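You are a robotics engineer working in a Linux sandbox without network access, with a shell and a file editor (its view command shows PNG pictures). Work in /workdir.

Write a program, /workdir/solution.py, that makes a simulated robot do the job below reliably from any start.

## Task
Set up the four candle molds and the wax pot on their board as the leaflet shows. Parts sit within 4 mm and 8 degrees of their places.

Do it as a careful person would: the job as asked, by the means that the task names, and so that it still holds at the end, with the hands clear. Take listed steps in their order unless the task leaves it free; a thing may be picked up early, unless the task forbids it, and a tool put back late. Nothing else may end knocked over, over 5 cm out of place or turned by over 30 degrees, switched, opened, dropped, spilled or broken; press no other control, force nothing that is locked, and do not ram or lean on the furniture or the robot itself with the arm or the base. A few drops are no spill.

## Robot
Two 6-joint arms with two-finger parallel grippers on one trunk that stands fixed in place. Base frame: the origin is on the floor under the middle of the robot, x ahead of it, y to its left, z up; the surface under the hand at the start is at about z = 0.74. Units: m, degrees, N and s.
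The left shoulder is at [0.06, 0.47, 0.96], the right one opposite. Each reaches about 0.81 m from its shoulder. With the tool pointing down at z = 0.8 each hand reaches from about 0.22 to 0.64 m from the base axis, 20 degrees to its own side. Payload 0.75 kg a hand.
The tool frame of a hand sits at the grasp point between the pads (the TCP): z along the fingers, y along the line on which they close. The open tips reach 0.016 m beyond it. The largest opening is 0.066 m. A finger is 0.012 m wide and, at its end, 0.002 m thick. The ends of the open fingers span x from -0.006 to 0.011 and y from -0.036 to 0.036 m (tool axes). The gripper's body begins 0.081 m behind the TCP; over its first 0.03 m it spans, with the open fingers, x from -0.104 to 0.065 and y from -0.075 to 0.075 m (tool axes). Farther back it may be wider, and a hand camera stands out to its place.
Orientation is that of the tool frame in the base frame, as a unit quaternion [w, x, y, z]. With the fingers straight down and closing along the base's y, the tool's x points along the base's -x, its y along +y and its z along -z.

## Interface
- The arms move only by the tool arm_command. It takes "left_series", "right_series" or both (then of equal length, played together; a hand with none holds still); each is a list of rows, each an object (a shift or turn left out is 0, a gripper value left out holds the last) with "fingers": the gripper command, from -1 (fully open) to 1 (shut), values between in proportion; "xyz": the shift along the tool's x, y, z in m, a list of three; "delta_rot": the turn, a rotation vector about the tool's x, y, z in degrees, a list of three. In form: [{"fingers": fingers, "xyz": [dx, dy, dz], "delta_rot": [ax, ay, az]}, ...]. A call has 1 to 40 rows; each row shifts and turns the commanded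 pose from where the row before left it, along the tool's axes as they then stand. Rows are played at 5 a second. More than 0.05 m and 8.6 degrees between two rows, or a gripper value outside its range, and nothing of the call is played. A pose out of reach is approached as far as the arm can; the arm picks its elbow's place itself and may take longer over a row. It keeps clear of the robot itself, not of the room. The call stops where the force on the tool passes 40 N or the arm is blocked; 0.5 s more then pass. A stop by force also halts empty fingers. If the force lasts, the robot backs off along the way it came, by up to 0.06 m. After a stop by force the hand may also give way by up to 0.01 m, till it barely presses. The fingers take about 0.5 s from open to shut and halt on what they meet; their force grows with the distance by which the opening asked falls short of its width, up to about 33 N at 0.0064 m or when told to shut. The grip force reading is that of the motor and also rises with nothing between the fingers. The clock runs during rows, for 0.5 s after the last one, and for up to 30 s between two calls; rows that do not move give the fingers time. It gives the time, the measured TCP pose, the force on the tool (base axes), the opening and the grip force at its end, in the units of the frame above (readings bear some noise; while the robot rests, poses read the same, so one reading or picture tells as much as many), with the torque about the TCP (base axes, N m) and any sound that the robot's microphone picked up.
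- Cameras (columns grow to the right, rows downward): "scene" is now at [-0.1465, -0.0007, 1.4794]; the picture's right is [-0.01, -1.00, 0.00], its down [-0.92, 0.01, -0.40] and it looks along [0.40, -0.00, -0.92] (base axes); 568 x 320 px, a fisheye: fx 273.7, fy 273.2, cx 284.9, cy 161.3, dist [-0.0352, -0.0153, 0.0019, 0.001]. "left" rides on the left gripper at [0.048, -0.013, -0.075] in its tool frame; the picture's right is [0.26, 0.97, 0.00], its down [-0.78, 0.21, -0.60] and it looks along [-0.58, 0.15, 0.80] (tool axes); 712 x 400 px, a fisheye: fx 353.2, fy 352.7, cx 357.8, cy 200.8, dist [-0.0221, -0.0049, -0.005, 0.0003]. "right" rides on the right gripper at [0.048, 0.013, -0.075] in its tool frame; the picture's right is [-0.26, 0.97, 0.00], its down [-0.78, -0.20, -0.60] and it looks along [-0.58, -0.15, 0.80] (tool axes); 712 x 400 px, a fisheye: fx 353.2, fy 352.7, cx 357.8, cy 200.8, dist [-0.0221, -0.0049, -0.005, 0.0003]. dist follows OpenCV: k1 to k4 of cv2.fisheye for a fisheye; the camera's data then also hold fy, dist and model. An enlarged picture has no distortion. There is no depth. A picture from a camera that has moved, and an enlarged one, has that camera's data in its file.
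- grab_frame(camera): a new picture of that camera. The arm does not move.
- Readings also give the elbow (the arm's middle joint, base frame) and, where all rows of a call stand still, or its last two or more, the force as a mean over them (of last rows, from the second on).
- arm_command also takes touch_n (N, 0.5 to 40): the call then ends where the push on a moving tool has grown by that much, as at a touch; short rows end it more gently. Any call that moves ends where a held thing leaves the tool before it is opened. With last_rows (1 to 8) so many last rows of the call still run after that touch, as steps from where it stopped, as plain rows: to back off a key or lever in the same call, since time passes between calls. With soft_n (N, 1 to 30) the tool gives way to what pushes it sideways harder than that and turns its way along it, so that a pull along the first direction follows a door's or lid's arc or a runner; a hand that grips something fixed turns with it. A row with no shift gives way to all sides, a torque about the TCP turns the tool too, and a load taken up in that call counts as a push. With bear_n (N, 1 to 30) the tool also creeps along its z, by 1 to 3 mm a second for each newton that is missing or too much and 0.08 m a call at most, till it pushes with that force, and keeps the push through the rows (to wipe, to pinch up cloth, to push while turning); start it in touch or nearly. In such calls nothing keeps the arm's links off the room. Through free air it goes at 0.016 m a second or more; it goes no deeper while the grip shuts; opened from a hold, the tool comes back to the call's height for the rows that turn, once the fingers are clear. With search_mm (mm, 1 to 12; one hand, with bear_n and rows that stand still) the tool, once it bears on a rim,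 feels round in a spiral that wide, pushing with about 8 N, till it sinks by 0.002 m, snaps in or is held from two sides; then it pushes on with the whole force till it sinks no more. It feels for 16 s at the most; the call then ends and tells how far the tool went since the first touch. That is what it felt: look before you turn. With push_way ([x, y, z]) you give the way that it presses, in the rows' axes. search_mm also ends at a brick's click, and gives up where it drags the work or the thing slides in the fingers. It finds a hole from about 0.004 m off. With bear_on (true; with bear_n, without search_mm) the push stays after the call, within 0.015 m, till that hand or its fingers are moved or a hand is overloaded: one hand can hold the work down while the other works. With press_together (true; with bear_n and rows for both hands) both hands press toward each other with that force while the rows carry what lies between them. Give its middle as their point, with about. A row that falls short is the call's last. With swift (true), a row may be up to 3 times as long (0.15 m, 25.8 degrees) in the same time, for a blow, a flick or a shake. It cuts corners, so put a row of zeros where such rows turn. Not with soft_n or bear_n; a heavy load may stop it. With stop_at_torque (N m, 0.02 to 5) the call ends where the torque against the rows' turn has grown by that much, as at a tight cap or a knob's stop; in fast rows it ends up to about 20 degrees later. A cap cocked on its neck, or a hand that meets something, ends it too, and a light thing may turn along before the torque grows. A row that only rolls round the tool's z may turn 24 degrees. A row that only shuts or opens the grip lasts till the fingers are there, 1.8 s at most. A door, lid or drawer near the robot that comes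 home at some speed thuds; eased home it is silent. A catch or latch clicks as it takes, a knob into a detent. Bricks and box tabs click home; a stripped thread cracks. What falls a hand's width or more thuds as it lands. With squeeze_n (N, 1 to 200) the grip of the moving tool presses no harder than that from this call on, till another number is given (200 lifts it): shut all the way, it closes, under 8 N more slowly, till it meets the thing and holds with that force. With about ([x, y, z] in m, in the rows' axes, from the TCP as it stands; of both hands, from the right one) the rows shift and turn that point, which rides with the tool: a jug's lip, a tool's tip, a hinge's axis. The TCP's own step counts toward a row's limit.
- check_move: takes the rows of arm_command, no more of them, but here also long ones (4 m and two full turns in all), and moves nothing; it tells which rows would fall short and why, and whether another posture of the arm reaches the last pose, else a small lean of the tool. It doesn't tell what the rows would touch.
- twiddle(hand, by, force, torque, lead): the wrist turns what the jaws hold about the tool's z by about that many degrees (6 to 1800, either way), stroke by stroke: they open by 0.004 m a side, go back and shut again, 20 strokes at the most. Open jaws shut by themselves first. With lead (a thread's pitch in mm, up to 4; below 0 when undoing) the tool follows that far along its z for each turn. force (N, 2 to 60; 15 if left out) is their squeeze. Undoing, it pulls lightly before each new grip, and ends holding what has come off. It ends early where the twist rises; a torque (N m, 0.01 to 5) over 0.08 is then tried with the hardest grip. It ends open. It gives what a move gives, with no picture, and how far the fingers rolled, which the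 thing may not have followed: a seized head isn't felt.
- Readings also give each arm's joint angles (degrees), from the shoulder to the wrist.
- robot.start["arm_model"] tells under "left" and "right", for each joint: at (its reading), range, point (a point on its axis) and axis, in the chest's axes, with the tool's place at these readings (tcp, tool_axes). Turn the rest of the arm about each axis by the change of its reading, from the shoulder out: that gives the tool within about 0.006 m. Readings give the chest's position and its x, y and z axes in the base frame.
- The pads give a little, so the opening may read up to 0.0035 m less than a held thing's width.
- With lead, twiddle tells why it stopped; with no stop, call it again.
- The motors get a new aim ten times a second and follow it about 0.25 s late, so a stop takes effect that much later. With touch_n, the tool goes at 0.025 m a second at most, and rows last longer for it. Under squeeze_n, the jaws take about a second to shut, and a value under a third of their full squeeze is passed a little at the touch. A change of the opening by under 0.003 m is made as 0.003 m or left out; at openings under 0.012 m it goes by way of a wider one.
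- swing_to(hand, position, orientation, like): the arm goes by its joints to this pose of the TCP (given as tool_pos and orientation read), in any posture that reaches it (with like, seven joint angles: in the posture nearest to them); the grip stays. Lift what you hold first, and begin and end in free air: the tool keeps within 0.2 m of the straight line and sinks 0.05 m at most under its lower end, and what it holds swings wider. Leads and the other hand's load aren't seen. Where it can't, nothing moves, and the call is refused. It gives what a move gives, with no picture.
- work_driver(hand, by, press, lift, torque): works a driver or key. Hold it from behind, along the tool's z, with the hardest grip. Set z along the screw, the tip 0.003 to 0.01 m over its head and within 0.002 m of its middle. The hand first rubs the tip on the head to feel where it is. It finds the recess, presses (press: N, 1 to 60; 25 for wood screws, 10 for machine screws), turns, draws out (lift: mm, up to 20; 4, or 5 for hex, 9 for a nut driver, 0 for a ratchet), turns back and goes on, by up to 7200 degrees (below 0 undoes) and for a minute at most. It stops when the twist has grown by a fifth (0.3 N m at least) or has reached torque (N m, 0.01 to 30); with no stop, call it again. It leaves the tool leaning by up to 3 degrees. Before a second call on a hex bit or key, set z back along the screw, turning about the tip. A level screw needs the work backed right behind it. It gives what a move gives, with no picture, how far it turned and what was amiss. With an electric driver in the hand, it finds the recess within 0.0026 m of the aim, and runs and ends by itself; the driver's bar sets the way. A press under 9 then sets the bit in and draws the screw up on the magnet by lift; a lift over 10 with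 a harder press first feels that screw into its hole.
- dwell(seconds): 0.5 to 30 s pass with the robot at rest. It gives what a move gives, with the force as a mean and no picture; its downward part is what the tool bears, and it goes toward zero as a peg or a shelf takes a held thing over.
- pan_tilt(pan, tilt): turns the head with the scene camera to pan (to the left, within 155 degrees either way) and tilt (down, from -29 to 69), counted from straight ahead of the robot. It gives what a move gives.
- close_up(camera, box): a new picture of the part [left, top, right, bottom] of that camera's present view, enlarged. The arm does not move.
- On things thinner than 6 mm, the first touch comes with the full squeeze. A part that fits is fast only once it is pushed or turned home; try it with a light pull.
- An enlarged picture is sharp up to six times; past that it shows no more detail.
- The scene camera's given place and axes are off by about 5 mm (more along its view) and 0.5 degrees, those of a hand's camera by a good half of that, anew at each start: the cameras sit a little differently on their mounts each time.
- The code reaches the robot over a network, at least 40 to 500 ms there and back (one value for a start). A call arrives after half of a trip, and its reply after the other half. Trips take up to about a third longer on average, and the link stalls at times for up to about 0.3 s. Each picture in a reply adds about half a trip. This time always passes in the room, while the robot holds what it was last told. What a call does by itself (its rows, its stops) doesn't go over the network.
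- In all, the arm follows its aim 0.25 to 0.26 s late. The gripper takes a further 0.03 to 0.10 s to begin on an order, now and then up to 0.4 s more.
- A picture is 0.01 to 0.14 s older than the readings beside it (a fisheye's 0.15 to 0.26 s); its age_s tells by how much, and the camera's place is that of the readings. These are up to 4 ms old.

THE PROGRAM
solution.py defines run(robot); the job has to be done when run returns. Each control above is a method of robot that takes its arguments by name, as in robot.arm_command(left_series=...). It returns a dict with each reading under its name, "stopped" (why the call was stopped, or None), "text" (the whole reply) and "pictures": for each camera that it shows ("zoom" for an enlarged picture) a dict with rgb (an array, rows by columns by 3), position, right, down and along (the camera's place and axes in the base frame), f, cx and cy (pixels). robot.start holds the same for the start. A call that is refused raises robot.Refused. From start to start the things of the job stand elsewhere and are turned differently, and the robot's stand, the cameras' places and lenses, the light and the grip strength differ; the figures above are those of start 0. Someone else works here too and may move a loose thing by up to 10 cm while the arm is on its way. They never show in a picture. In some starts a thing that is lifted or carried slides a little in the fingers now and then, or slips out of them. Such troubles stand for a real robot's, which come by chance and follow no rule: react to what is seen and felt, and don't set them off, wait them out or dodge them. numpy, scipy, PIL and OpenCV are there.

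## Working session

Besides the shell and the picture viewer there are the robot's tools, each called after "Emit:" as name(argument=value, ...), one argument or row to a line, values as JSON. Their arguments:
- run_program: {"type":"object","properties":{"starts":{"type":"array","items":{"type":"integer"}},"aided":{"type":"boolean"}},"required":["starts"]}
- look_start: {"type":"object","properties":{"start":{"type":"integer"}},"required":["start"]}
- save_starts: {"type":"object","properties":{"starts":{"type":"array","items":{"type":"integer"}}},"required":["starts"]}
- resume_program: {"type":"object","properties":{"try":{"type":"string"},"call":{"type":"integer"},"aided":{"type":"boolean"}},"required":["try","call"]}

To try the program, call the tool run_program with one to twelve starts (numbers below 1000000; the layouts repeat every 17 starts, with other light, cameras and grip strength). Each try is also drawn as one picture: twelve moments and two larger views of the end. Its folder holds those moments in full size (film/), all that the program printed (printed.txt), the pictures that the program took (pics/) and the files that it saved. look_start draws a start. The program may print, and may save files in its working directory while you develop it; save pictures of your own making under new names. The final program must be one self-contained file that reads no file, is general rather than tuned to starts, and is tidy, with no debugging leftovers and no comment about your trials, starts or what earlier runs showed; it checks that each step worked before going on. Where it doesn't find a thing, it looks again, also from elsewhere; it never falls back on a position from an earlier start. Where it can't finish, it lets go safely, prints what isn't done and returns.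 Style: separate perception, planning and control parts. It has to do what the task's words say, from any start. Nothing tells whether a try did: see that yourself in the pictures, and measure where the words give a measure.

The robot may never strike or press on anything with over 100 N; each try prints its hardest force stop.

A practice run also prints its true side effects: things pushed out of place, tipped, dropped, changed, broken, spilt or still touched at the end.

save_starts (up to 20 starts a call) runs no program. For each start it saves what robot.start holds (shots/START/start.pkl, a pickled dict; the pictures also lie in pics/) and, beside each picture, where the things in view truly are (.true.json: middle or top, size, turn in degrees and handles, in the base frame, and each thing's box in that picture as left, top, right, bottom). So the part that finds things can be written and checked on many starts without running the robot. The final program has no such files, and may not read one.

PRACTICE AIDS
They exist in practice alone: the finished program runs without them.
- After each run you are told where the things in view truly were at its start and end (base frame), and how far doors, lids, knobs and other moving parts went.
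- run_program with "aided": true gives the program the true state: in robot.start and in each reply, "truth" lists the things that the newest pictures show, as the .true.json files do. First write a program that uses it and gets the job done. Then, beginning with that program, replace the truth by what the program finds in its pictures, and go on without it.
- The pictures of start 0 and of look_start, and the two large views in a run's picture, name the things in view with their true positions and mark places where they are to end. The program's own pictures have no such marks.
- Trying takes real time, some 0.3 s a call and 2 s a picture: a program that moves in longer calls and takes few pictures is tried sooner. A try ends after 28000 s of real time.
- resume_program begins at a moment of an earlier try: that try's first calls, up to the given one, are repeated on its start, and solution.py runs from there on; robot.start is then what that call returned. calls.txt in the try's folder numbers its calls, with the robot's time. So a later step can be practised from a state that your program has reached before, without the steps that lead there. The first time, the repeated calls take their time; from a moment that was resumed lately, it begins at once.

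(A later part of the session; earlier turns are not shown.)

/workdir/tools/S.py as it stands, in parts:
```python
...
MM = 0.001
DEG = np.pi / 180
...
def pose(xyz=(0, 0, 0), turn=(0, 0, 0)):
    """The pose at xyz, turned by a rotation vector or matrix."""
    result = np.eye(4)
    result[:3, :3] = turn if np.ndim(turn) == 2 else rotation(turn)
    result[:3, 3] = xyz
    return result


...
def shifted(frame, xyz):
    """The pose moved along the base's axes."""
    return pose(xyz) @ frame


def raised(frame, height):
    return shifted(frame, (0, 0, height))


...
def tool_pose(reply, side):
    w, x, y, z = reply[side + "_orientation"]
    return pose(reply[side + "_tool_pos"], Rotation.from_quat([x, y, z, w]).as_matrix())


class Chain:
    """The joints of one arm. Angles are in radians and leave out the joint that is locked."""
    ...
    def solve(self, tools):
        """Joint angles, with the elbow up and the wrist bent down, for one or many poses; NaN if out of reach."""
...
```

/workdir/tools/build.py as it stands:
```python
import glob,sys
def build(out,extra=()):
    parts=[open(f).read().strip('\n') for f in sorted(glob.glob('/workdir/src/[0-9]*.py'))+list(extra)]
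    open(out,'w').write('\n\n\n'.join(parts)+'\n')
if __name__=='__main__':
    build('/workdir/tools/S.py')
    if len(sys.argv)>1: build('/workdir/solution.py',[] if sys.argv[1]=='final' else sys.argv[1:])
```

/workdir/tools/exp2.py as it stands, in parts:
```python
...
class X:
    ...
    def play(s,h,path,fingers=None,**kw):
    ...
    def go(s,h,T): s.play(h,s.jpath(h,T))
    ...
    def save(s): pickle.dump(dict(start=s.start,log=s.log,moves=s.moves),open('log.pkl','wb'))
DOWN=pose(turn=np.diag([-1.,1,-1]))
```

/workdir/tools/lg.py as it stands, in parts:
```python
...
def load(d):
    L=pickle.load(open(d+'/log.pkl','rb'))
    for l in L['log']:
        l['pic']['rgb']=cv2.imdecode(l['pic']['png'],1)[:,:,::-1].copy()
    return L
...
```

```bash
cd /workdir/tools; cat > t12.py <<'EOF'
from t10 import *
L=pickle.load(open('../runs/010_start1/log.pkl','rb'));h='left';c=Chain(L['start'],h)
f2={'float':'{:6.2f}'.format};A=lambda v:np.array2string(np.array(v),formatter=f2)
q0=c.solve(shifted(pose(turn=np.diag([-1.,1,-1])),(0.5,0.17,0.90)));print(q0/DEG)
for m in L['moves']:
    if m['h']!=h: continue
    r=m['r'];qc=c.solve(m['path'][-1]);T=tool_pose(r,h);q=c.solve(T);qr=np.array(r[h+'_joint angles'])[c.moving]*DEG
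    tag=m.get('tag','')
    if tag.startswith('stair') or tag in('dither','away'):
        j=int(tag[-1]) if tag.startswith('stair') else 0
        print(tag,'%5.1f'%((qc-q0)[j]/DEG),'rd',A((qr-q0)/DEG),'err mm',A((T[:3,3]-m['path'][-1][:3,3])*1e3),'F',r.get(h+'_mean force'))
    else: print(tag,r['t'],m['path'][-1][:3,3].round(4),T[:3,3],r[h+'_wrist_force'],r.get(h+'_mean force'),r[h+'_moment'],(r['stopped'] or '')[:20])
EOF
python3 t12.py
```

```text
[34.293 39.691 60.503 -0.    79.806 34.293]
 4.5 [0.5  0.17 0.9 ] [0.496 0.172 0.901] [-5.5, 3.5, -0.4] None [0.15, 0.08, 0.02] 
stair0   0.3 rd [  0.21  -0.29   0.30   0.20   0.19   0.21] err mm [ -1.17   1.04   0.88] F None
stair0   0.6 rd [  0.51  -0.29   0.30   0.20   0.19   0.21] err mm [ -1.18   1.03   1.08] F None
stair0   0.9 rd [  0.81  -0.29   0.30   0.10   0.19   0.21] err mm [ -1.18   0.71   0.98] F None
stair0   1.2 rd [  1.21  -0.19   0.20   0.10   0.19   0.21] err mm [ -1.36   0.49   0.88] F None
stair0   1.5 rd [  1.51  -0.19   0.20   0.10   0.19   0.21] err mm [ -1.84  -0.04   0.98] F None
stair0   1.8 rd [  1.81  -0.19   0.20   0.10   0.19   0.21] err mm [ -1.70   0.02   0.88] F None
stair0   1.5 rd [  1.81  -0.19   0.10   0.10   0.19   0.01] err mm [ -2.84  -2.04   0.88] F None
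stair0   1.2 rd [  1.51   0.01  -0.30   0.10   0.29   0.01] err mm [ -2.16  -3.41   0.78] F None
stair0   0.9 rd [  1.11   0.11  -0.30   0.10   0.39   0.01] err mm [ -1.18  -1.99   0.78] F None
stair0   0.6 rd [  0.71   0.11  -0.30   0.10   0.29   0.01] err mm [ -0.78  -1.97   0.48] F None
stair0   0.3 rd [  0.41   0.11  -0.30   0.10   0.29   0.01] err mm [ -0.77  -1.86   0.68] F None
stair0  -0.0 rd [  0.21   0.11  -0.30   0.10   0.29  -0.09] err mm [ -0.74  -1.86   0.48] F None
stair0  -0.3 rd [ -0.09   0.11  -0.30   0.10   0.29  -0.09] err mm [ -0.91  -1.97   0.28] F None
stair0  -0.6 rd [ -0.39   0.11  -0.30   0.10   0.29  -0.09] err mm [ -1.06  -2.19   0.48] F None
stair0  -0.9 rd [ -0.69   0.21  -0.30   0.10   0.29  -0.09] err mm [ -1.30  -2.42   0.08] F None
stair0  -1.2 rd [ -1.09   0.21  -0.30   0.10   0.29  -0.09] err mm [ -0.63  -1.55   0.18] F None
stair0  -1.5 rd [ -1.29   0.21  -0.30   0.10   0.29  -0.09] err mm [ -1.34  -2.49   0.08] F None
stair0  -1.8 rd [ -1.59   0.21  -0.30   0.10   0.29  -0.09] err mm [ -1.25  -2.54  -0.22] F None
stair0  -1.5 rd [ -1.59   0.21  -0.40   0.10   0.39   0.01] err mm [  0.26  -0.09  -0.22] F None
stair0  -1.2 rd [ -1.19   0.21  -0.70   0.10   0.69   0.01] err mm [ -0.23  -1.25   1.28] F None
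stair0  -0.9 rd [ -0.89   0.21  -0.70   0.10   0.69   0.11] err mm [  0.50  -0.72   1.48] F None
stair0  -0.6 rd [ -0.59   0.21  -0.70   0.10   0.69   0.11] err mm [  0.34  -0.49   1.18] F None
stair0  -0.3 rd [ -0.39   0.21  -0.70   0.10   0.69   0.11] err mm [  0.69  -0.37   1.18] F None
stair0  -0.0 rd [  0.01   0.31  -0.70   0.10   0.69   0.11] err mm [  0.36  -0.56   1.08] F None
stair1   0.3 rd [  0.01   0.31  -0.70   0.10   0.29   0.11] err mm [  1.42  -1.34   3.27] F None
stair1   0.6 rd [  0.01   0.31  -0.40   0.10   0.09   0.11] err mm [  1.50  -1.73   4.75] F None
stair1   0.9 rd [  0.01   1.01  -0.70   0.10   0.69   0.11] err mm [  0.19  -0.63   2.74] F None
stair1   1.2 rd [  0.01   1.01  -0.70   0.10   0.49   0.11] err mm [  0.89  -1.14   5.32] F None
stair1   1.5 rd [  0.01   1.21  -0.30   0.00   0.19   0.11] err mm [  0.91  -0.95   4.00] F None
stair1   1.8 rd [  0.01   1.51  -0.20   0.00   0.49   0.11] err mm [ -0.17  -0.17   3.48] F None
stair1   1.5 rd [  0.01   1.71  -0.70   0.20   0.69   0.11] err mm [  0.01  -0.95   1.10] F None
stair1   1.2 rd [  0.01   1.71  -0.70   0.20   0.39   0.11] err mm [  0.69  -1.64  -1.48] F None
stair1   0.9 rd [  0.01   1.71  -0.70   0.20   0.39   0.11] err mm [  0.39  -1.43  -4.26] F None
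stair1   0.6 rd [  0.01   1.71  -0.70   0.20   0.59   0.11] err mm [ -0.70  -0.63  -6.65] F None
stair1   0.3 rd [  0.01   1.71  -0.70   0.10   0.59   0.11] err mm [ -0.78  -0.24  -9.23] F None
stair1  -0.0 rd [  0.01   1.71  -0.70   0.20   0.59   0.11] err mm [ -1.14  -0.26 -11.72] F None
stair1  -0.3 rd [  0.01   1.61  -0.70   0.20   0.59   0.11] err mm [ -1.20  -0.29 -14.01] F None
stair1  -0.6 rd [  0.01   1.61  -0.80   0.20   0.69   0.11] err mm [ -1.44  -0.13 -16.30] F None
stair1  -0.9 rd [  0.01   0.71  -0.50   0.20   0.09   0.11] err mm [  0.23  -1.07 -11.80] F None
stair1  -1.2 rd [  0.01   0.61  -0.50   0.20   0.29   0.11] err mm [ -1.08  -0.52 -14.39] F None
stair1  -1.5 rd [  0.01   0.31  -0.50   0.20   0.39   0.11] err mm [ -0.89  -0.68 -14.19] F None
stair1  -1.8 rd [  0.01   0.11  -0.60   0.20   0.49   0.11] err mm [ -1.28  -0.25 -14.48] F None
stair1  -1.5 rd [  0.01   0.01  -0.60   0.20   0.29   0.11] err mm [ -0.29  -0.88 -11.29] F None
stair1  -1.2 rd [  0.01   0.01  -0.60   0.10   0.29   0.11] err mm [  0.02  -0.72  -8.29] F None
stair1  -0.9 rd [  0.01   0.01  -0.60   0.10   0.49   0.11] err mm [ -0.07  -0.67  -5.20] F None
stair1  -0.6 rd [  0.01   0.01  -0.60   0.20   0.49   0.11] err mm [ -0.54  -1.23  -2.30] F None
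stair1  -0.3 rd [  0.01   0.01  -0.60   0.20   0.59   0.11] err mm [ -0.20  -1.49   0.49] F None
stair1  -0.0 rd [  0.01   0.01  -0.60   0.20   0.39   0.11] err mm [  0.96  -2.06   3.28] F None
stair2   0.3 rd [  0.01   0.11  -0.60   0.10   0.49   0.11] err mm [  1.65  -2.01   3.52] F None
stair2   0.6 rd [  0.01   0.11  -0.20   0.20   0.39   0.11] err mm [  1.36  -1.96   2.96] F None
stair2   0.9 rd [  0.01   0.21  -0.10   0.00   0.39   0.11] err mm [  2.17  -2.22   3.49] F None
stair2   1.2 rd [  0.01   0.21   0.50   0.10   0.29   0.11] err mm [  1.09  -1.58   1.91] F None
stair2   1.5 rd [  0.01   0.21   0.70   0.10   0.29   0.11] err mm [  1.41  -1.95   2.52] F None
stair2   1.8 rd [  0.01   0.21   1.00   0.10   0.29   0.11] err mm [  1.74  -2.02   2.23] F None
stair2   1.5 rd [  0.01   0.21   0.90   0.10   0.49   0.11] err mm [  0.31  -1.15   0.82] F None
stair2   1.2 rd [  0.01   0.41   0.10   0.10   0.99   0.11] err mm [  0.19  -1.08   1.61] F None
stair2   0.9 rd [  0.01   0.51  -0.10   0.10   0.49   0.11] err mm [  1.17  -1.92  -0.21] F None
stair2   0.6 rd [  0.01   0.51  -0.10   0.10   0.59   0.11] err mm [ -0.24  -0.96  -1.74] F None
stair2   0.3 rd [  0.01   0.61  -0.10   0.10   0.49   0.11] err mm [ -0.95  -0.51  -3.18] F None
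stair2   0.0 rd [  0.01   0.61  -0.60   0.10   0.59   0.11] err mm [ -0.54  -0.96  -2.02] F None
stair2  -0.3 rd [  0.01   0.61  -0.90   0.10   0.59   0.11] err mm [ -0.53  -0.82  -2.47] F None
stair2  -0.6 rd [  0.01   0.61  -1.50   0.10   0.79   0.11] err mm [  0.38  -1.38  -0.63] F None
stair2  -0.9 rd [  0.01   0.61  -1.60   0.20   0.39   0.11] err mm [  0.51  -1.45  -1.89] F None
stair2  -1.2 rd [  0.01   0.61  -1.70   0.20   0.59   0.11] err mm [ -0.76  -0.52  -3.06] F None
stair2  -1.5 rd [  0.01   0.61  -1.70   0.20   0.59   0.11] err mm [ -1.53   0.11  -4.44] F None
stair2  -1.8 rd [  0.01   0.61  -2.00   0.10   0.49   0.11] err mm [ -1.38   0.33  -4.32] F None
stair2  -1.5 rd [  0.01   0.61  -1.90   0.10   0.19   0.11] err mm [  0.37  -0.89  -3.44] F None
stair2  -1.2 rd [  0.01   0.61  -1.90   0.10   0.29   0.11] err mm [  0.94  -1.22  -1.86] F None
stair2  -0.9 rd [  0.01   0.61  -1.50   0.10   0.19   0.11] err mm [  1.21  -1.35  -2.09] F None
stair2  -0.6 rd [  0.01   0.61  -1.50   0.10   0.59   0.11] err mm [  0.78  -1.38  -0.63] F None
stair2  -0.3 rd [  0.01   0.61  -1.10   0.10   0.49   0.11] err mm [  0.87  -1.52  -1.47] F None
stair2   0.0 rd [  0.01   0.61  -0.80   0.10   0.39   0.11] err mm [  1.06  -1.46  -0.92] F None
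stair3   0.3 rd [  0.01   0.61  -0.80   0.30   0.39   0.11] err mm [  1.24  -1.11  -1.02] F None
stair3   0.6 rd [  0.01   0.61  -0.70   0.70   0.69   0.11] err mm [ -0.29  -0.66  -1.73] F None
stair3   0.9 rd [  0.01   0.61  -0.70   0.70   0.69   0.11] err mm [  0.39  -0.01  -1.55] F None
stair3   1.2 rd [  0.01   0.61  -0.80   0.90   0.69   0.11] err mm [  0.77   0.34  -1.76] F None
stair3   1.5 rd [  0.01   0.61  -0.80   1.40   0.39   0.11] err mm [  1.24  -1.10  -1.79] F None
stair3   1.8 rd [  0.01   0.61  -0.70   1.40   0.39   0.11] err mm [  1.72  -0.25  -1.92] F None
stair3   1.5 rd [  0.01   0.61  -0.70   1.40   0.39   0.11] err mm [  1.14  -1.10  -1.89] F None
stair3   1.2 rd [  0.01   0.61  -0.70   1.40   0.59   0.01] err mm [ -0.13  -1.26  -1.86] F None
stair3   0.9 rd [  0.01   0.61  -0.80   1.10   0.59   0.01] err mm [ -0.01  -1.61  -1.65] F None
stair3   0.6 rd [  0.01   0.61  -0.80   0.90   0.59   0.01] err mm [  0.11  -1.46  -1.83] F None
stair3   0.3 rd [  0.01   0.61  -0.60   0.60   0.39   0.01] err mm [ -0.16  -1.81  -2.32] F None
stair3  -0.0 rd [  0.01   0.61  -0.50   0.40   0.39   0.01] err mm [ -0.54  -1.96  -3.02] F None
stair3  -0.3 rd [  0.01   0.61  -0.50   0.20   0.29   0.01] err mm [ -0.82  -1.81  -3.03] F None
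stair3  -0.6 rd [  0.01   0.61  -0.50  -0.30   0.29   0.01] err mm [ -0.30  -1.46  -2.93] F None
stair3  -0.9 rd [  0.01   0.61  -0.50  -0.60   0.29   0.01] err mm [ -0.49  -1.71  -2.95] F None
stair3  -1.2 rd [  0.01   0.61  -0.50  -0.80   0.29   0.01] err mm [ -0.47  -1.86  -2.97] F None
stair3  -1.5 rd [  0.01   0.61  -0.50  -1.10   0.29   0.01] err mm [ -0.45  -1.91  -2.89] F None
stair3  -1.8 rd [  0.01   0.61  -0.50  -1.40   0.29   0.01] err mm [ -0.23  -1.86  -2.82] F None
stair3  -1.5 rd [  0.01   0.61  -0.50  -1.30   0.29   0.01] err mm [  0.05  -1.41  -2.79] F None
stair3  -1.2 rd [  0.01   0.61  -0.50  -1.30   0.29   0.01] err mm [  0.63  -0.56  -2.57] F None
stair3  -0.9 rd [  0.01   0.61  -0.60  -1.10   0.39   0.01] err mm [  0.51  -0.21  -2.45] F None
stair3  -0.6 rd [  0.01   0.61  -0.60  -0.80   0.49   0.01] err mm [  0.60  -0.16  -2.43] F None
stair3  -0.3 rd [  0.01   0.61  -0.60  -0.60   0.49   0.01] err mm [  0.78  -0.01  -2.23] F None
stair3  -0.0 rd [  0.11   0.61  -0.60  -0.30   0.49   0.01] err mm [  0.76  -0.06  -2.32] F None
stair4   0.3 rd [  0.11   0.61  -0.20   0.00   0.39   0.01] err mm [ -0.38  -0.85  -4.22] F None
stair4   0.6 rd [  0.11   0.61  -0.20   0.10   0.79   0.01] err mm [ -0.71  -0.64  -4.13] F None
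stair4   0.9 rd [  0.11   0.61  -0.20   0.10   0.79   0.01] err mm [  0.15  -1.23  -4.05] F None
stair4   1.2 rd [  0.11   0.51  -0.20   0.00   1.09   0.01] err mm [  0.21  -1.22  -3.97] F None
stair4   1.5 rd [  0.11   0.51  -0.20   0.00   1.29   0.01] err mm [  0.18  -1.51  -3.99] F None
stair4   1.8 rd [  0.11   0.51  -0.20   0.00   1.59   0.01] err mm [  0.34  -1.30  -4.12] F None
stair4   1.5 rd [  0.11   0.51  -0.20   0.00   1.89   0.01] err mm [ -0.92  -0.41  -3.79] F None
stair4   1.2 rd [  0.11   0.51  -0.40   0.00   1.89   0.01] err mm [ -1.19  -0.42  -2.77] F None
stair4   0.9 rd [  0.11   0.51  -0.50   0.00   1.89   0.01] err mm [ -1.85   0.07  -2.55] F None
stair4   0.6 rd [  0.11   0.51  -0.30   0.10   0.79   0.01] err mm [ -0.31  -1.04  -3.43] F None
stair4   0.3 rd [  0.11   0.51  -0.30   0.10   0.79   0.01] err mm [ -1.18  -0.45  -3.32] F None
stair4  -0.0 rd [  0.11   0.51  -0.50   0.10   0.79   0.01] err mm [ -1.34  -0.16  -2.42] F None
stair4  -0.3 rd [  0.01   0.51  -0.50   0.10   0.29   0.01] err mm [ -0.81  -0.57  -2.53] F None
stair4  -0.6 rd [  0.01   0.51  -0.50   0.10   0.19   0.01] err mm [ -1.17  -0.39  -2.43] F None
stair4  -0.9 rd [  0.01   0.51  -0.50   0.10  -0.61   0.01] err mm [  0.46  -1.40  -2.25] F None
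stair4  -1.2 rd [  0.01   0.51  -0.50   0.10  -0.71   0.01] err mm [ -0.40  -0.81  -2.37] F None
stair4  -1.5 rd [  0.01   0.51  -0.50   0.10  -1.01   0.01] err mm [ -0.46  -0.92  -2.39] F None
stair4  -1.8 rd [  0.01   0.51  -0.50   0.10  -1.11   0.01] err mm [ -1.03  -0.53  -2.42] F None
stair4  -1.5 rd [  0.01   0.51  -0.30   0.10  -1.51   0.01] err mm [  0.14  -1.22  -3.39] F None
stair4  -1.2 rd [  0.01   0.51  -0.30   0.10  -1.21   0.01] err mm [  0.20  -1.41  -3.37] F None
stair4  -0.9 rd [  0.01   0.51  -0.30   0.10  -1.01   0.01] err mm [  0.46  -1.30  -3.55] F None
stair4  -0.6 rd [  0.01   0.51  -0.30   0.10  -0.51   0.01] err mm [  0.13  -1.29  -3.23] F None
stair4  -0.3 rd [  0.01   0.51  -0.30   0.10  -0.31   0.01] err mm [  0.29  -1.37  -3.03] F None
stair4  -0.0 rd [  0.01   0.51  -0.40   0.10   0.09   0.01] err mm [  0.36  -1.46  -3.12] F None
stair5   0.4 rd [  0.01   0.51  -0.40   0.10   0.09   0.01] err mm [  0.26  -1.46  -3.12] F None
stair5   0.7 rd [  0.11   0.51  -0.40   0.10   0.39   0.41] err mm [ -0.64  -0.56  -3.02] F None
stair5   1.0 rd [  0.11   0.51  -0.40   0.10   0.29   0.81] err mm [ -0.14  -0.96  -2.92] F None
stair5   1.3 rd [  0.11   0.51  -0.40   0.10   0.29   0.81] err mm [ -0.14  -0.96  -2.92] F None
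stair5   1.6 rd [  0.11   0.51  -0.40   0.30   0.29   1.11] err mm [ -0.64  -1.46  -2.72] F None
stair5   1.9 rd [  0.11   0.51  -0.20   0.00   0.19   1.61] err mm [ -0.74  -0.56  -3.72] F None
stair5   1.6 rd [  0.11   0.51  -0.10   0.00   0.19   1.61] err mm [ -0.84  -0.56  -3.72] F None
stair5   1.3 rd [  0.11   0.51  -0.20   0.20   0.39   1.11] err mm [ -1.74  -0.86  -3.82] F None
stair5   1.0 rd [  0.11   0.51  -0.20   0.20   0.39   1.11] err mm [ -1.54  -0.96  -3.62] F None
stair5   0.7 rd [  0.11   0.51  -0.20   0.20   0.29   0.71] err mm [ -1.14  -1.06  -3.52] F None
stair5   0.4 rd [  0.11   0.51  -0.20   0.20   0.29   0.71] err mm [ -1.14  -1.16  -3.52] F None
stair5   0.1 rd [  0.11   0.51  -0.20   0.10   0.29   0.01] err mm [ -1.04  -0.86  -3.42] F None
stair5  -0.2 rd [  0.11   0.51  -0.30   0.20   0.29   0.01] err mm [ -1.04  -1.06  -3.22] F None
stair5  -0.5 rd [  0.01   0.51  -0.30   0.20  -0.01  -0.39] err mm [  0.16  -1.76  -3.02] F None
stair5  -0.8 rd [  0.01   0.51  -0.30   0.20  -0.01  -0.59] err mm [ -0.04  -1.56  -3.12] F None
stair5  -1.1 rd [  0.01   0.51  -0.40   0.20   0.39  -0.89] err mm [ -0.44  -1.26  -2.32] F None
stair5  -1.4 rd [  0.01   0.51  -0.60   0.20   0.49  -0.99] err mm [ -0.24  -1.36  -1.92] F None
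stair5  -1.7 rd [  0.01   0.61  -1.10   0.20   0.89  -1.59] err mm [  0.66  -2.16   0.18] F None
stair5  -1.4 rd [  0.01   0.61  -1.20   0.20   0.89  -1.59] err mm [  0.76  -2.16   0.18] F None
stair5  -1.1 rd [  0.01   0.61  -1.20   0.20   0.89  -1.39] err mm [  0.76  -2.16   0.08] F None
stair5  -0.8 rd [  0.01   0.61  -1.20   0.20   0.79  -1.29] err mm [  0.76  -2.16  -0.12] F None
stair5  -0.5 rd [  0.01   0.61  -1.00   0.20   0.79  -0.99] err mm [  0.46  -1.66  -0.42] F None
stair5  -0.2 rd [  0.01   0.61  -1.00   0.10   0.79  -0.79] err mm [  0.36  -1.56  -0.62] F None
stair5   0.1 rd [  0.01   0.61  -1.00   0.10   0.79  -0.49] err mm [  0.36  -1.46  -0.62] F None
away   0.1 rd [  0.01   0.61  -0.20   0.30   0.19  -0.29] err mm [  0.51  -0.67  -2.65] F None
dither   0.0 rd [ -0.09   1.31  -1.20   0.10   0.69  -0.19] err mm [  1.80  -0.40  -5.80] F None
away   1.3 rd [  1.11   1.31  -1.20  -0.90  -0.11  -0.09] err mm [  0.21   0.03  -0.87] F None
dither   0.0 rd [  0.11   1.11  -0.80   0.10   0.49   0.11] err mm [  0.10  -1.00  -6.60] F None
away  -2.3 rd [ -2.59   1.11  -1.90  -0.40   0.29  -0.49] err mm [ -0.56   1.49  -9.53] F None
dither   0.0 rd [  0.21   0.61  -0.40   0.00   0.39  -0.09] err mm [ -1.00  -1.20  -3.30] F None
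away   0.4 rd [  0.51   0.61  -0.30   1.30  -0.51   0.51] err mm [  0.16  -0.68   4.78] F None
dither   0.0 rd [  0.31   1.21  -0.90   0.00   0.59   0.01] err mm [ -0.80  -2.60  -6.60] F None
away   0.9 rd [  0.91   1.21  -1.10  -0.70   0.29   0.21] err mm [ -2.37   0.10  -8.55] F None
dither   0.0 rd [  0.01   0.61  -0.30   0.10   0.39  -0.19] err mm [ -0.60   0.30  -3.90] F None
away  -1.0 rd [ -0.89   0.61  -0.20   0.40   0.19   0.21] err mm [ -1.08  -1.02  -7.20] F None
dither   0.0 rd [  0.01   0.81  -0.40   0.10   0.69  -0.09] err mm [ -1.40  -0.20  -5.50] F None
away  -0.7 rd [ -0.59   0.81  -0.20   1.30  -0.51   1.31] err mm [  0.00  -0.77  -4.16] F None
dither   0.0 rd [  0.01   0.51  -0.20   0.10   0.19  -0.19] err mm [ -0.50  -0.50  -3.70] F None
away   1.3 rd [  1.41   0.51  -0.00  -0.20   1.79   1.81] err mm [ -0.31  -1.64   4.42] F None
dither   0.0 rd [  0.01   0.11  -0.20   0.20   0.59  -0.19] err mm [ -1.00   0.10   0.40] F None
away   1.8 rd [  1.61   0.81   0.20  -0.80   0.29   0.41] err mm [  0.48  -0.46   5.64] F None
dither   0.0 rd [  0.11   0.51  -0.10   0.00   0.39  -0.19] err mm [ -1.30   0.40  -4.40] F None
away  -1.3 rd [ -1.19   0.51   0.90   0.70  -1.31  -0.39] err mm [ -2.48  -0.57  -3.15] F None
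dither   0.0 rd [  0.11   0.21   0.10   0.10   0.39   0.11] err mm [ -2.20   0.20  -2.50] F None
away  -0.4 rd [ -0.09  -0.19   1.90  -0.30   0.29   0.01] err mm [ -3.80  -2.90 -10.23] F None
dither   0.0 rd [  0.21   0.31   0.10   0.10   0.29  -0.09] err mm [ -2.90  -0.70  -3.60] F None
away   1.6 rd [  1.81   0.81   0.50  -1.90   0.29   0.51] err mm [ -1.22  -2.51   5.57] F None
dither   0.0 rd [  0.21   0.81  -0.60   0.10   0.49   0.21] err mm [ -1.00  -2.20  -4.30] F None
 265.8 [0.5  0.17 0.9 ] [0.499 0.168 0.896] [4.6, -3.5, 0.4] [4.09, -2.98, -0.12] [0.05, 0.1, -0.03] 
 267.3 [0.5  0.17 1.  ] [0.499 0.169 0.988] [1.5, -0.8, -2.3] None [-0.05, -0.1, 0.0] 
 270.4 [0.55 0.55 1.  ] [0.55  0.55  0.986] [8.9, 1.7, 1.2] None [0.0, 0.17, 0.04] 
over 272.6 [0.55 0.55 0.8 ] [0.549 0.545 0.806] [-0.3, 0.7, 1.0] None [0.01, 0.12, -0.04] 
press 274.1 [0.55 0.55 0.77] [0.55  0.545 0.776] [-0.1, 0.0, 2.1] [0.42, 0.16, 1.7] [0.02, 0.15, -0.06] 
press 275.6 [0.55  0.55  0.767] [0.55  0.545 0.771] [0.9, -0.1, 2.4] [0.3, -0.02, 1.62] [0.04, 0.15, -0.05] 
press 277.1 [0.55  0.55  0.764] [0.55  0.545 0.769] [1.1, -0.1, 1.6] [0.76, -0.19, 1.96] [0.02, 0.11, -0.02] 
press 278.6 [0.55  0.55  0.761] [0.548 0.545 0.763] [-3.7, 0.3, 0.6] [-3.21, -0.42, 2.06] [0.04, 0.1, -0.02] 
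press 280.1 [0.55  0.55  0.758] [0.548 0.545 0.76 ] [-3.9, -0.8, 1.5] [-2.79, -0.31, 1.94] [0.0, 0.06, -0.04] 
press 281.6 [0.55  0.55  0.755] [0.549 0.545 0.757] [-2.9, -0.7, 1.8] [-2.67, -0.61, 1.59] [0.01, 0.12, -0.03] 
press 283.1 [0.55  0.55  0.752] [0.549 0.545 0.756] [-6.7, -1.2, 6.6] [-5.47, -0.43, 5.77] [-0.01, 0.11, -0.04] 
press 284.7 [0.55  0.55  0.749] [0.549 0.545 0.756] [-6.8, -1.2, 13.9] [-7.12, -0.99, 12.37] [0.0, 0.24, -0.05] 
press 286.2 [0.55  0.55  0.746] [0.549 0.545 0.756] [-9.4, -1.5, 16.7] [-9.45, -0.99, 16.63] [-0.02, 0.26, -0.01] 
press 287.7 [0.55  0.55  0.743] [0.549 0.545 0.756] [-11.1, -1.2, 23.6] [-12.5, -1.63, 21.46] [-0.04, 0.37, -0.01] 
press 289.3 [0.55 0.55 0.74] [0.549 0.545 0.755] [-15.7, -2.4, 27.5] [-15.64, -1.97, 26.55] [-0.08, 0.45, -0.04] 
press 290.9 [0.55  0.55  0.737] [0.549 0.545 0.756] [-5.3, -0.1, 10.2] [-21.35, -2.94, 31.34] [-0.01, -0.02, -0.07] stopped in row 3 (le
up 292.3 [0.55 0.55 0.8 ] [0.546 0.55  0.79 ] [0.8, -1.0, -3.8] None [-0.01, -0.12, 0.0] 
touch 295.7 [0.55 0.55 0.72] [0.552 0.551 0.756] [-1.0, -0.3, 0.8] None [0.05, -0.12, -0.04] stopped in row 6 (le
still 297.2 [0.552 0.551 0.756] [0.552 0.551 0.756] [3.0, 0.0, -0.5] [2.13, 0.14, -0.25] [0.06, 0.01, 0.0] 
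up3 298.7 [0.552 0.551 0.786] [0.546 0.55  0.777] [2.0, 1.8, -3.2] [3.35, 0.69, -3.31] [-0.04, -0.14, 0.01] 
back 299.8 [0.55 0.55 0.8 ] [0.55  0.551 0.797] [1.1, -0.3, -2.5] None [-0.04, -0.13, 0.02] 
touch 301.7 [0.55 0.55 0.72] [0.554 0.552 0.795] [-0.2, 0.1, -0.4] None [0.02, -0.15, 0.05] stopped in row 3 (le
still 303.2 [0.554 0.552 0.795] [0.554 0.551 0.795] [-0.3, 0.6, -0.7] [-0.96, -0.22, -0.54] [0.0, -0.11, 0.03] 
up3 304.8 [0.554 0.552 0.825] [0.549 0.551 0.816] [0.4, 0.3, -2.6] [0.38, 0.15, -2.84] [0.02, -0.13, 0.03] 
back 305.9 [0.55 0.55 0.8 ] [0.555 0.551 0.816] [-1.8, -0.5, 1.1] None [-0.06, 0.1, 0.0] 
```

```bash
cd /workdir/tools; cat > exp5.py <<'EOF'
import os
def run(robot):
    x=X(robot)
    try: body(x)
    finally: x.save()
def body(x):
    mode=int(os.getcwd().split('start')[-1])//17
    kw=[{},{'soft_n':30},{'touch_n':40},{'swift':True},None,{}][mode]
    h='left';c=x.ch[h]
    def tag(t): x.moves[-1]['tag']=t
    def step(T,t):
        if kw is None:
            q=Rotation.from_matrix(T[:3,:3]).as_quat()
            x.r=x.robot.swing_to(hand=h,position=T[:3,3].tolist(),orientation=[q[3],q[0],q[1],q[2]]);x.aim[h]=T
            x.moves.append(dict(h=h,path=np.array([T]),r=x.r))
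        else: x.play(h,[T]*(1 if mode!=5 else 8),**kw)
        tag(t)
    x.go('right',shifted(DOWN,(0.35,-0.45,1.0)))
    T=shifted(DOWN,(0.5,0.17,0.92));x.go(h,T);q0=c.solve(T);rad=np.array([0.826,-0.563,0])
    for s in np.r_[np.arange(1,6),np.arange(4,-6,-1),np.arange(-4,1)]: step(T@pose(turn=(0,0,s*0.6*DEG)),'spin')
    for s in np.r_[np.arange(1,9),np.arange(7,-9,-1),np.arange(-7,1)]: step(shifted(T,rad*s*MM),'rad')
    for s in np.r_[np.arange(1,21),np.arange(19,-1,-1)]: step(raised(T,-s*1.5*MM),'down')
    for s in range(4):
        step(raised(T,0.02),'A');step(T,'B')
    x.r=x.robot.dwell(seconds=5);x.moves.append(dict(h=h,path=np.array([T]),r=x.r));tag('dwell')
EOF
python3 build.py exp2.py exp5.py; cat > t13.py <<'EOF'
from t10 import *
import glob
f2={'float':'{:5.1f}'.format};A=lambda v:np.array2string(np.array(v),formatter=f2)[1:-1]
cols=[]
for d in sys.argv[1:]:
    L=pickle.load(open(d+'/log.pkl','rb'));h='left';c=Chain(L['start'],h);out=[]
    T0=shifted(pose(turn=np.diag([-1.,1,-1])),(0.5,0.17,0.92));q0=c.solve(T0);R=np.array([[0.826,-0.563,0],[0.563,0.826,0],[0,0,1]])
    for m in L['moves']:
        if 'tag' not in m: continue
        r=m['r'];qc=c.solve(m['path'][-1]);T=tool_pose(r,h);qr=np.array(r[h+'_joint angles'])[c.moving]*DEG
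        out.append((m['tag'],A(R@(m['path'][-1][:3,3]-T0[:3,3])*1e3),A((qr-qc)[[1,2,4]]/DEG)+' :'+A((R@(T[:3,3]-m['path'][-1][:3,3])*1e3)[[0,2]])))
    cols.append(out);print(d,L['moves'][-1]['r']['t'])
for i in range(max(map(len,cols))):
    print('%-5s'%cols[0][i][0],cols[0][i][1],' |'.join(c[i][2] if i<len(c) else '' for c in cols))
EOF
```

```text
(no output)
```

Emit:
run_program(
  starts=[1,18,35,52,69,86],
)

```text
start 1: the program ran to its end; ended at 123 s after 103 calls; force stops 0; side effects: none; picture: runs/011_start1/film.png
truly, at the start (base frame, m): mold board middle [0.503, -0.039, 0.757], turned -92.0 degrees; floor seal middle [0.393, -0.047, 0.748], turned -55.0 degrees; side panel middle [0.496, 0.382, 0.794], turned -16.0 degrees; side panel middle [0.485, 0.342, 0.794], turned -16.0 degrees; side panel middle [0.473, 0.302, 0.794], turned -16.0 degrees; side panel middle [0.461, 0.261, 0.794], turned -16.0 degrees; clamp collar middle [0.354, 0.15, 0.752], turned 56.0 degrees; long bridge middle [0.604, 0.271, 0.749], turned -76.0 degrees; long wick pin middle [0.349, 0.328, 0.801], turned -116.0 degrees; votive mold middle [0.607, -0.304, 0.765], turned 132.0 degrees; short wick pin middle [0.312, 0.017, 0.78], turned 155.0 degrees; wick bar middle [0.386, -0.234, 0.749], turned -146.0 degrees; votive mold middle [0.488, -0.562, 0.765], turned -113.0 degrees; short wick pin middle [0.405, -0.131, 0.78], turned -47.0 degrees; wick bar middle [0.349, -0.451, 0.749], turned 83.0 degrees; votive mold middle [0.512, -0.306, 0.765], turned -113.0 degrees
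truly, at the end (base frame, m): mold board middle [0.503, -0.039, 0.757], turned -92.0 degrees; floor seal middle [0.393, -0.047, 0.748], turned -55.0 degrees; side panel middle [0.496, 0.382, 0.794], turned -16.0 degrees; side panel middle [0.485, 0.342, 0.794], turned -16.0 degrees; side panel middle [0.473, 0.302, 0.794], turned -16.0 degrees; side panel middle [0.461, 0.261, 0.794], turned -16.0 degrees; clamp collar middle [0.354, 0.15, 0.752], turned 56.0 degrees; long bridge middle [0.604, 0.271, 0.749], turned -76.0 degrees; long wick pin middle [0.349, 0.328, 0.801], turned -116.0 degrees; votive mold middle [0.607, -0.304, 0.765], turned 132.0 degrees; short wick pin middle [0.312, 0.017, 0.78], turned 155.0 degrees; wick bar middle [0.386, -0.234, 0.749], turned -146.0 degrees; votive mold middle [0.488, -0.562, 0.765], turned -113.0 degrees; short wick pin middle [0.405, -0.131, 0.78], turned -47.0 degrees; wick bar middle [0.349, -0.451, 0.749], turned 83.0 degrees; votive mold middle [0.512, -0.306, 0.765], turned -113.0 degrees

start 18: the program ran to its end; ended at 121 s after 103 calls; force stops 0; side effects: none; picture: runs/011_start18/film.png
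truly, at the start (base frame, m): mold board middle [0.503, -0.039, 0.757], turned -92.0 degrees; floor seal middle [0.393, -0.047, 0.748], turned -55.0 degrees; side panel middle [0.497, 0.382, 0.794], turned -16.0 degrees; side panel middle [0.485, 0.342, 0.794], turned -16.0 degrees; side panel middle [0.473, 0.302, 0.794], turned -16.0 degrees; side panel middle [0.461, 0.261, 0.794], turned -16.0 degrees; clamp collar middle [0.354, 0.15, 0.752], turned 56.0 degrees; long bridge middle [0.604, 0.271, 0.749], turned -76.0 degrees; long wick pin middle [0.349, 0.328, 0.801], turned -116.0 degrees; votive mold middle [0.607, -0.305, 0.765], turned 132.0 degrees; short wick pin middle [0.312, 0.017, 0.78], turned 155.0 degrees; wick bar middle [0.386, -0.234, 0.749], turned -147.0 degrees; votive mold middle [0.488, -0.562, 0.765], turned -113.0 degrees; short wick pin middle [0.405, -0.131, 0.78], turned -47.0 degrees; wick bar middle [0.349, -0.451, 0.749], turned 83.0 degrees; votive mold middle [0.512, -0.306, 0.765], turned -113.0 degrees
truly, at the end (base frame, m): mold board middle [0.503, -0.039, 0.757], turned -92.0 degrees; floor seal middle [0.393, -0.047, 0.748], turned -55.0 degrees; side panel middle [0.497, 0.382, 0.794], turned -16.0 degrees; side panel middle [0.485, 0.342, 0.794], turned -16.0 degrees; side panel middle [0.473, 0.302, 0.794], turned -16.0 degrees; side panel middle [0.461, 0.261, 0.794], turned -16.0 degrees; clamp collar middle [0.354, 0.15, 0.752], turned 56.0 degrees; long bridge middle [0.604, 0.271, 0.749], turned -76.0 degrees; long wick pin middle [0.349, 0.328, 0.801], turned -116.0 degrees; votive mold middle [0.607, -0.305, 0.765], turned 132.0 degrees; short wick pin middle [0.312, 0.017, 0.78], turned 155.0 degrees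; wick bar middle [0.386, -0.234, 0.749], turned -147.0 degrees; votive mold middle [0.488, -0.562, 0.765], turned -113.0 degrees; short wick pin middle [0.405, -0.131, 0.78], turned -47.0 degrees; wick bar middle [0.349, -0.451, 0.749], turned 83.0 degrees; votive mold middle [0.512, -0.306, 0.765], turned -113.0 degrees

start 35: the program ran to its end; ended at 101 s after 103 calls; force stops 0; side effects: none; picture: runs/011_start35/film.png
truly, at the start (base frame, m): mold board middle [0.503, -0.039, 0.757], turned -92.0 degrees; floor seal middle [0.393, -0.047, 0.748], turned -55.0 degrees; side panel middle [0.496, 0.382, 0.794], turned -16.0 degrees; side panel middle [0.485, 0.342, 0.794], turned -16.0 degrees; side panel middle [0.473, 0.302, 0.794], turned -16.0 degrees; side panel middle [0.461, 0.261, 0.794], turned -16.0 degrees; clamp collar middle [0.354, 0.15, 0.752], turned 56.0 degrees; long bridge middle [0.604, 0.271, 0.749], turned -76.0 degrees; long wick pin middle [0.349, 0.328, 0.801], turned -116.0 degrees; votive mold middle [0.607, -0.304, 0.765], turned 132.0 degrees; short wick pin middle [0.312, 0.017, 0.78], turned 155.0 degrees; wick bar middle [0.386, -0.234, 0.749], turned -146.0 degrees; votive mold middle [0.488, -0.562, 0.765], turned -113.0 degrees; short wick pin middle [0.405, -0.131, 0.78], turned -47.0 degrees; wick bar middle [0.349, -0.451, 0.749], turned 83.0 degrees; votive mold middle [0.512, -0.306, 0.765], turned -113.0 degrees
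truly, at the end (base frame, m): mold board middle [0.503, -0.039, 0.757], turned -92.0 degrees; floor seal middle [0.393, -0.047, 0.748], turned -55.0 degrees; side panel middle [0.496, 0.382, 0.794], turned -16.0 degrees; side panel middle [0.485, 0.342, 0.794], turned -16.0 degrees; side panel middle [0.473, 0.302, 0.794], turned -16.0 degrees; side panel middle [0.461, 0.261, 0.794], turned -16.0 degrees; clamp collar middle [0.354, 0.15, 0.752], turned 56.0 degrees; long bridge middle [0.604, 0.271, 0.749], turned -76.0 degrees; long wick pin middle [0.349, 0.328, 0.801], turned -116.0 degrees; votive mold middle [0.607, -0.304, 0.765], turned 132.0 degrees; short wick pin middle [0.312, 0.017, 0.78], turned 155.0 degrees; wick bar middle [0.386, -0.234, 0.749], turned -146.0 degrees; votive mold middle [0.488, -0.562, 0.765], turned -113.0 degrees; short wick pin middle [0.405, -0.131, 0.78], turned -47.0 degrees; wick bar middle [0.349, -0.451, 0.749], turned 83.0 degrees; votive mold middle [0.512, -0.306, 0.765], turned -113.0 degrees

start 52: the program ran to its end; ended at 93 s after 103 calls; force stops 0; side effects: none; picture: runs/011_start52/film.png
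truly, at the start (base frame, m): mold board middle [0.503, -0.039, 0.757], turned -92.0 degrees; floor seal middle [0.393, -0.047, 0.748], turned -55.0 degrees; side panel middle [0.497, 0.382, 0.794], turned -16.0 degrees; side panel middle [0.485, 0.342, 0.794], turned -16.0 degrees; side panel middle [0.473, 0.302, 0.794], turned -16.0 degrees; side panel middle [0.461, 0.261, 0.794], turned -16.0 degrees; clamp collar middle [0.354, 0.15, 0.752], turned 56.0 degrees; long bridge middle [0.604, 0.271, 0.749], turned -76.0 degrees; long wick pin middle [0.349, 0.328, 0.801], turned -116.0 degrees; votive mold middle [0.607, -0.305, 0.765], turned 132.0 degrees; short wick pin middle [0.312, 0.017, 0.78], turned 155.0 degrees; wick bar middle [0.386, -0.234, 0.749], turned -147.0 degrees; votive mold middle [0.488, -0.562, 0.765], turned -113.0 degrees; short wick pin middle [0.405, -0.131, 0.78], turned -47.0 degrees; wick bar middle [0.349, -0.451, 0.749], turned 83.0 degrees; votive mold middle [0.512, -0.306, 0.765], turned -113.0 degrees
truly, at the end (base frame, m): mold board middle [0.503, -0.039, 0.757], turned -92.0 degrees; floor seal middle [0.393, -0.047, 0.748], turned -55.0 degrees; side panel middle [0.497, 0.382, 0.794], turned -16.0 degrees; side panel middle [0.485, 0.342, 0.794], turned -16.0 degrees; side panel middle [0.473, 0.302, 0.794], turned -16.0 degrees; side panel middle [0.461, 0.261, 0.794], turned -16.0 degrees; clamp collar middle [0.354, 0.15, 0.752], turned 56.0 degrees; long bridge middle [0.604, 0.271, 0.749], turned -76.0 degrees; long wick pin middle [0.349, 0.328, 0.801], turned -116.0 degrees; votive mold middle [0.607, -0.305, 0.765], turned 132.0 degrees; short wick pin middle [0.312, 0.017, 0.78], turned 155.0 degrees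; wick bar middle [0.386, -0.234, 0.749], turned -147.0 degrees; votive mold middle [0.488, -0.562, 0.765], turned -113.0 degrees; short wick pin middle [0.405, -0.131, 0.78], turned -47.0 degrees; wick bar middle [0.349, -0.451, 0.749], turned 83.0 degrees; votive mold middle [0.512, -0.306, 0.765], turned -113.0 degrees

start 69: the program ran to its end; ended at 108 s after 103 calls; force stops 0; side effects: none; picture: runs/011_start69/film.png
truly, at the start (base frame, m): mold board middle [0.503, -0.039, 0.757], turned -92.0 degrees; floor seal middle [0.393, -0.047, 0.748], turned -55.0 degrees; side panel middle [0.496, 0.382, 0.794], turned -16.0 degrees; side panel middle [0.485, 0.342, 0.794], turned -16.0 degrees; side panel middle [0.473, 0.302, 0.794], turned -16.0 degrees; side panel middle [0.461, 0.261, 0.794], turned -16.0 degrees; clamp collar middle [0.354, 0.15, 0.752], turned 56.0 degrees; long bridge middle [0.604, 0.271, 0.749], turned -76.0 degrees; long wick pin middle [0.349, 0.328, 0.801], turned -116.0 degrees; votive mold middle [0.607, -0.304, 0.765], turned 132.0 degrees; short wick pin middle [0.312, 0.017, 0.78], turned 155.0 degrees; wick bar middle [0.386, -0.234, 0.749], turned -146.0 degrees; votive mold middle [0.488, -0.562, 0.765], turned -113.0 degrees; short wick pin middle [0.405, -0.131, 0.78], turned -47.0 degrees; wick bar middle [0.349, -0.451, 0.749], turned 83.0 degrees; votive mold middle [0.512, -0.306, 0.765], turned -113.0 degrees
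truly, at the end (base frame, m): mold board middle [0.503, -0.039, 0.757], turned -92.0 degrees; floor seal middle [0.393, -0.047, 0.748], turned -55.0 degrees; side panel middle [0.496, 0.382, 0.794], turned -16.0 degrees; side panel middle [0.485, 0.342, 0.794], turned -16.0 degrees; side panel middle [0.473, 0.302, 0.794], turned -16.0 degrees; side panel middle [0.461, 0.261, 0.794], turned -16.0 degrees; clamp collar middle [0.354, 0.15, 0.752], turned 56.0 degrees; long bridge middle [0.604, 0.271, 0.749], turned -76.0 degrees; long wick pin middle [0.349, 0.328, 0.801], turned -116.0 degrees; votive mold middle [0.607, -0.304, 0.765], turned 132.0 degrees; short wick pin middle [0.312, 0.017, 0.78], turned 155.0 degrees; wick bar middle [0.386, -0.234, 0.749], turned -146.0 degrees; votive mold middle [0.488, -0.562, 0.765], turned -113.0 degrees; short wick pin middle [0.405, -0.131, 0.78], turned -47.0 degrees; wick bar middle [0.349, -0.451, 0.749], turned 83.0 degrees; votive mold middle [0.512, -0.306, 0.765], turned -113.0 degrees

start 86: the program ran to its end; ended at 244 s after 103 calls; force stops 0; side effects: none; picture: runs/011_start86/film.png
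truly, at the start (base frame, m): mold board middle [0.503, -0.039, 0.757], turned -92.0 degrees; floor seal middle [0.393, -0.047, 0.748], turned -55.0 degrees; side panel middle [0.496, 0.382, 0.794], turned -16.0 degrees; side panel middle [0.485, 0.342, 0.794], turned -16.0 degrees; side panel middle [0.473, 0.302, 0.794], turned -16.0 degrees; side panel middle [0.461, 0.261, 0.794], turned -16.0 degrees; clamp collar middle [0.354, 0.15, 0.752], turned 56.0 degrees; long bridge middle [0.604, 0.271, 0.749], turned -76.0 degrees; long wick pin middle [0.349, 0.328, 0.801], turned -116.0 degrees; votive mold middle [0.607, -0.304, 0.765], turned 132.0 degrees; short wick pin middle [0.312, 0.017, 0.78], turned 155.0 degrees; wick bar middle [0.386, -0.234, 0.749], turned -146.0 degrees; votive mold middle [0.488, -0.562, 0.765], turned -113.0 degrees; short wick pin middle [0.405, -0.131, 0.78], turned -47.0 degrees; wick bar middle [0.349, -0.451, 0.749], turned 83.0 degrees; votive mold middle [0.512, -0.306, 0.765], turned -113.0 degrees
truly, at the end (base frame, m): mold board middle [0.503, -0.039, 0.757], turned -92.0 degrees; floor seal middle [0.393, -0.047, 0.748], turned -55.0 degrees; side panel middle [0.496, 0.382, 0.794], turned -16.0 degrees; side panel middle [0.485, 0.342, 0.794], turned -16.0 degrees; side panel middle [0.473, 0.302, 0.794], turned -16.0 degrees; side panel middle [0.461, 0.261, 0.794], turned -16.0 degrees; clamp collar middle [0.354, 0.15, 0.752], turned 56.0 degrees; long bridge middle [0.604, 0.271, 0.749], turned -76.0 degrees; long wick pin middle [0.349, 0.328, 0.801], turned -116.0 degrees; votive mold middle [0.607, -0.304, 0.765], turned 132.0 degrees; short wick pin middle [0.312, 0.017, 0.78], turned 155.0 degrees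; wick bar middle [0.386, -0.234, 0.749], turned -146.0 degrees; votive mold middle [0.488, -0.562, 0.765], turned -113.0 degrees; short wick pin middle [0.405, -0.131, 0.78], turned -47.0 degrees; wick bar middle [0.349, -0.451, 0.749], turned 83.0 degrees; votive mold middle [0.512, -0.306, 0.765], turned -113.0 degrees
```

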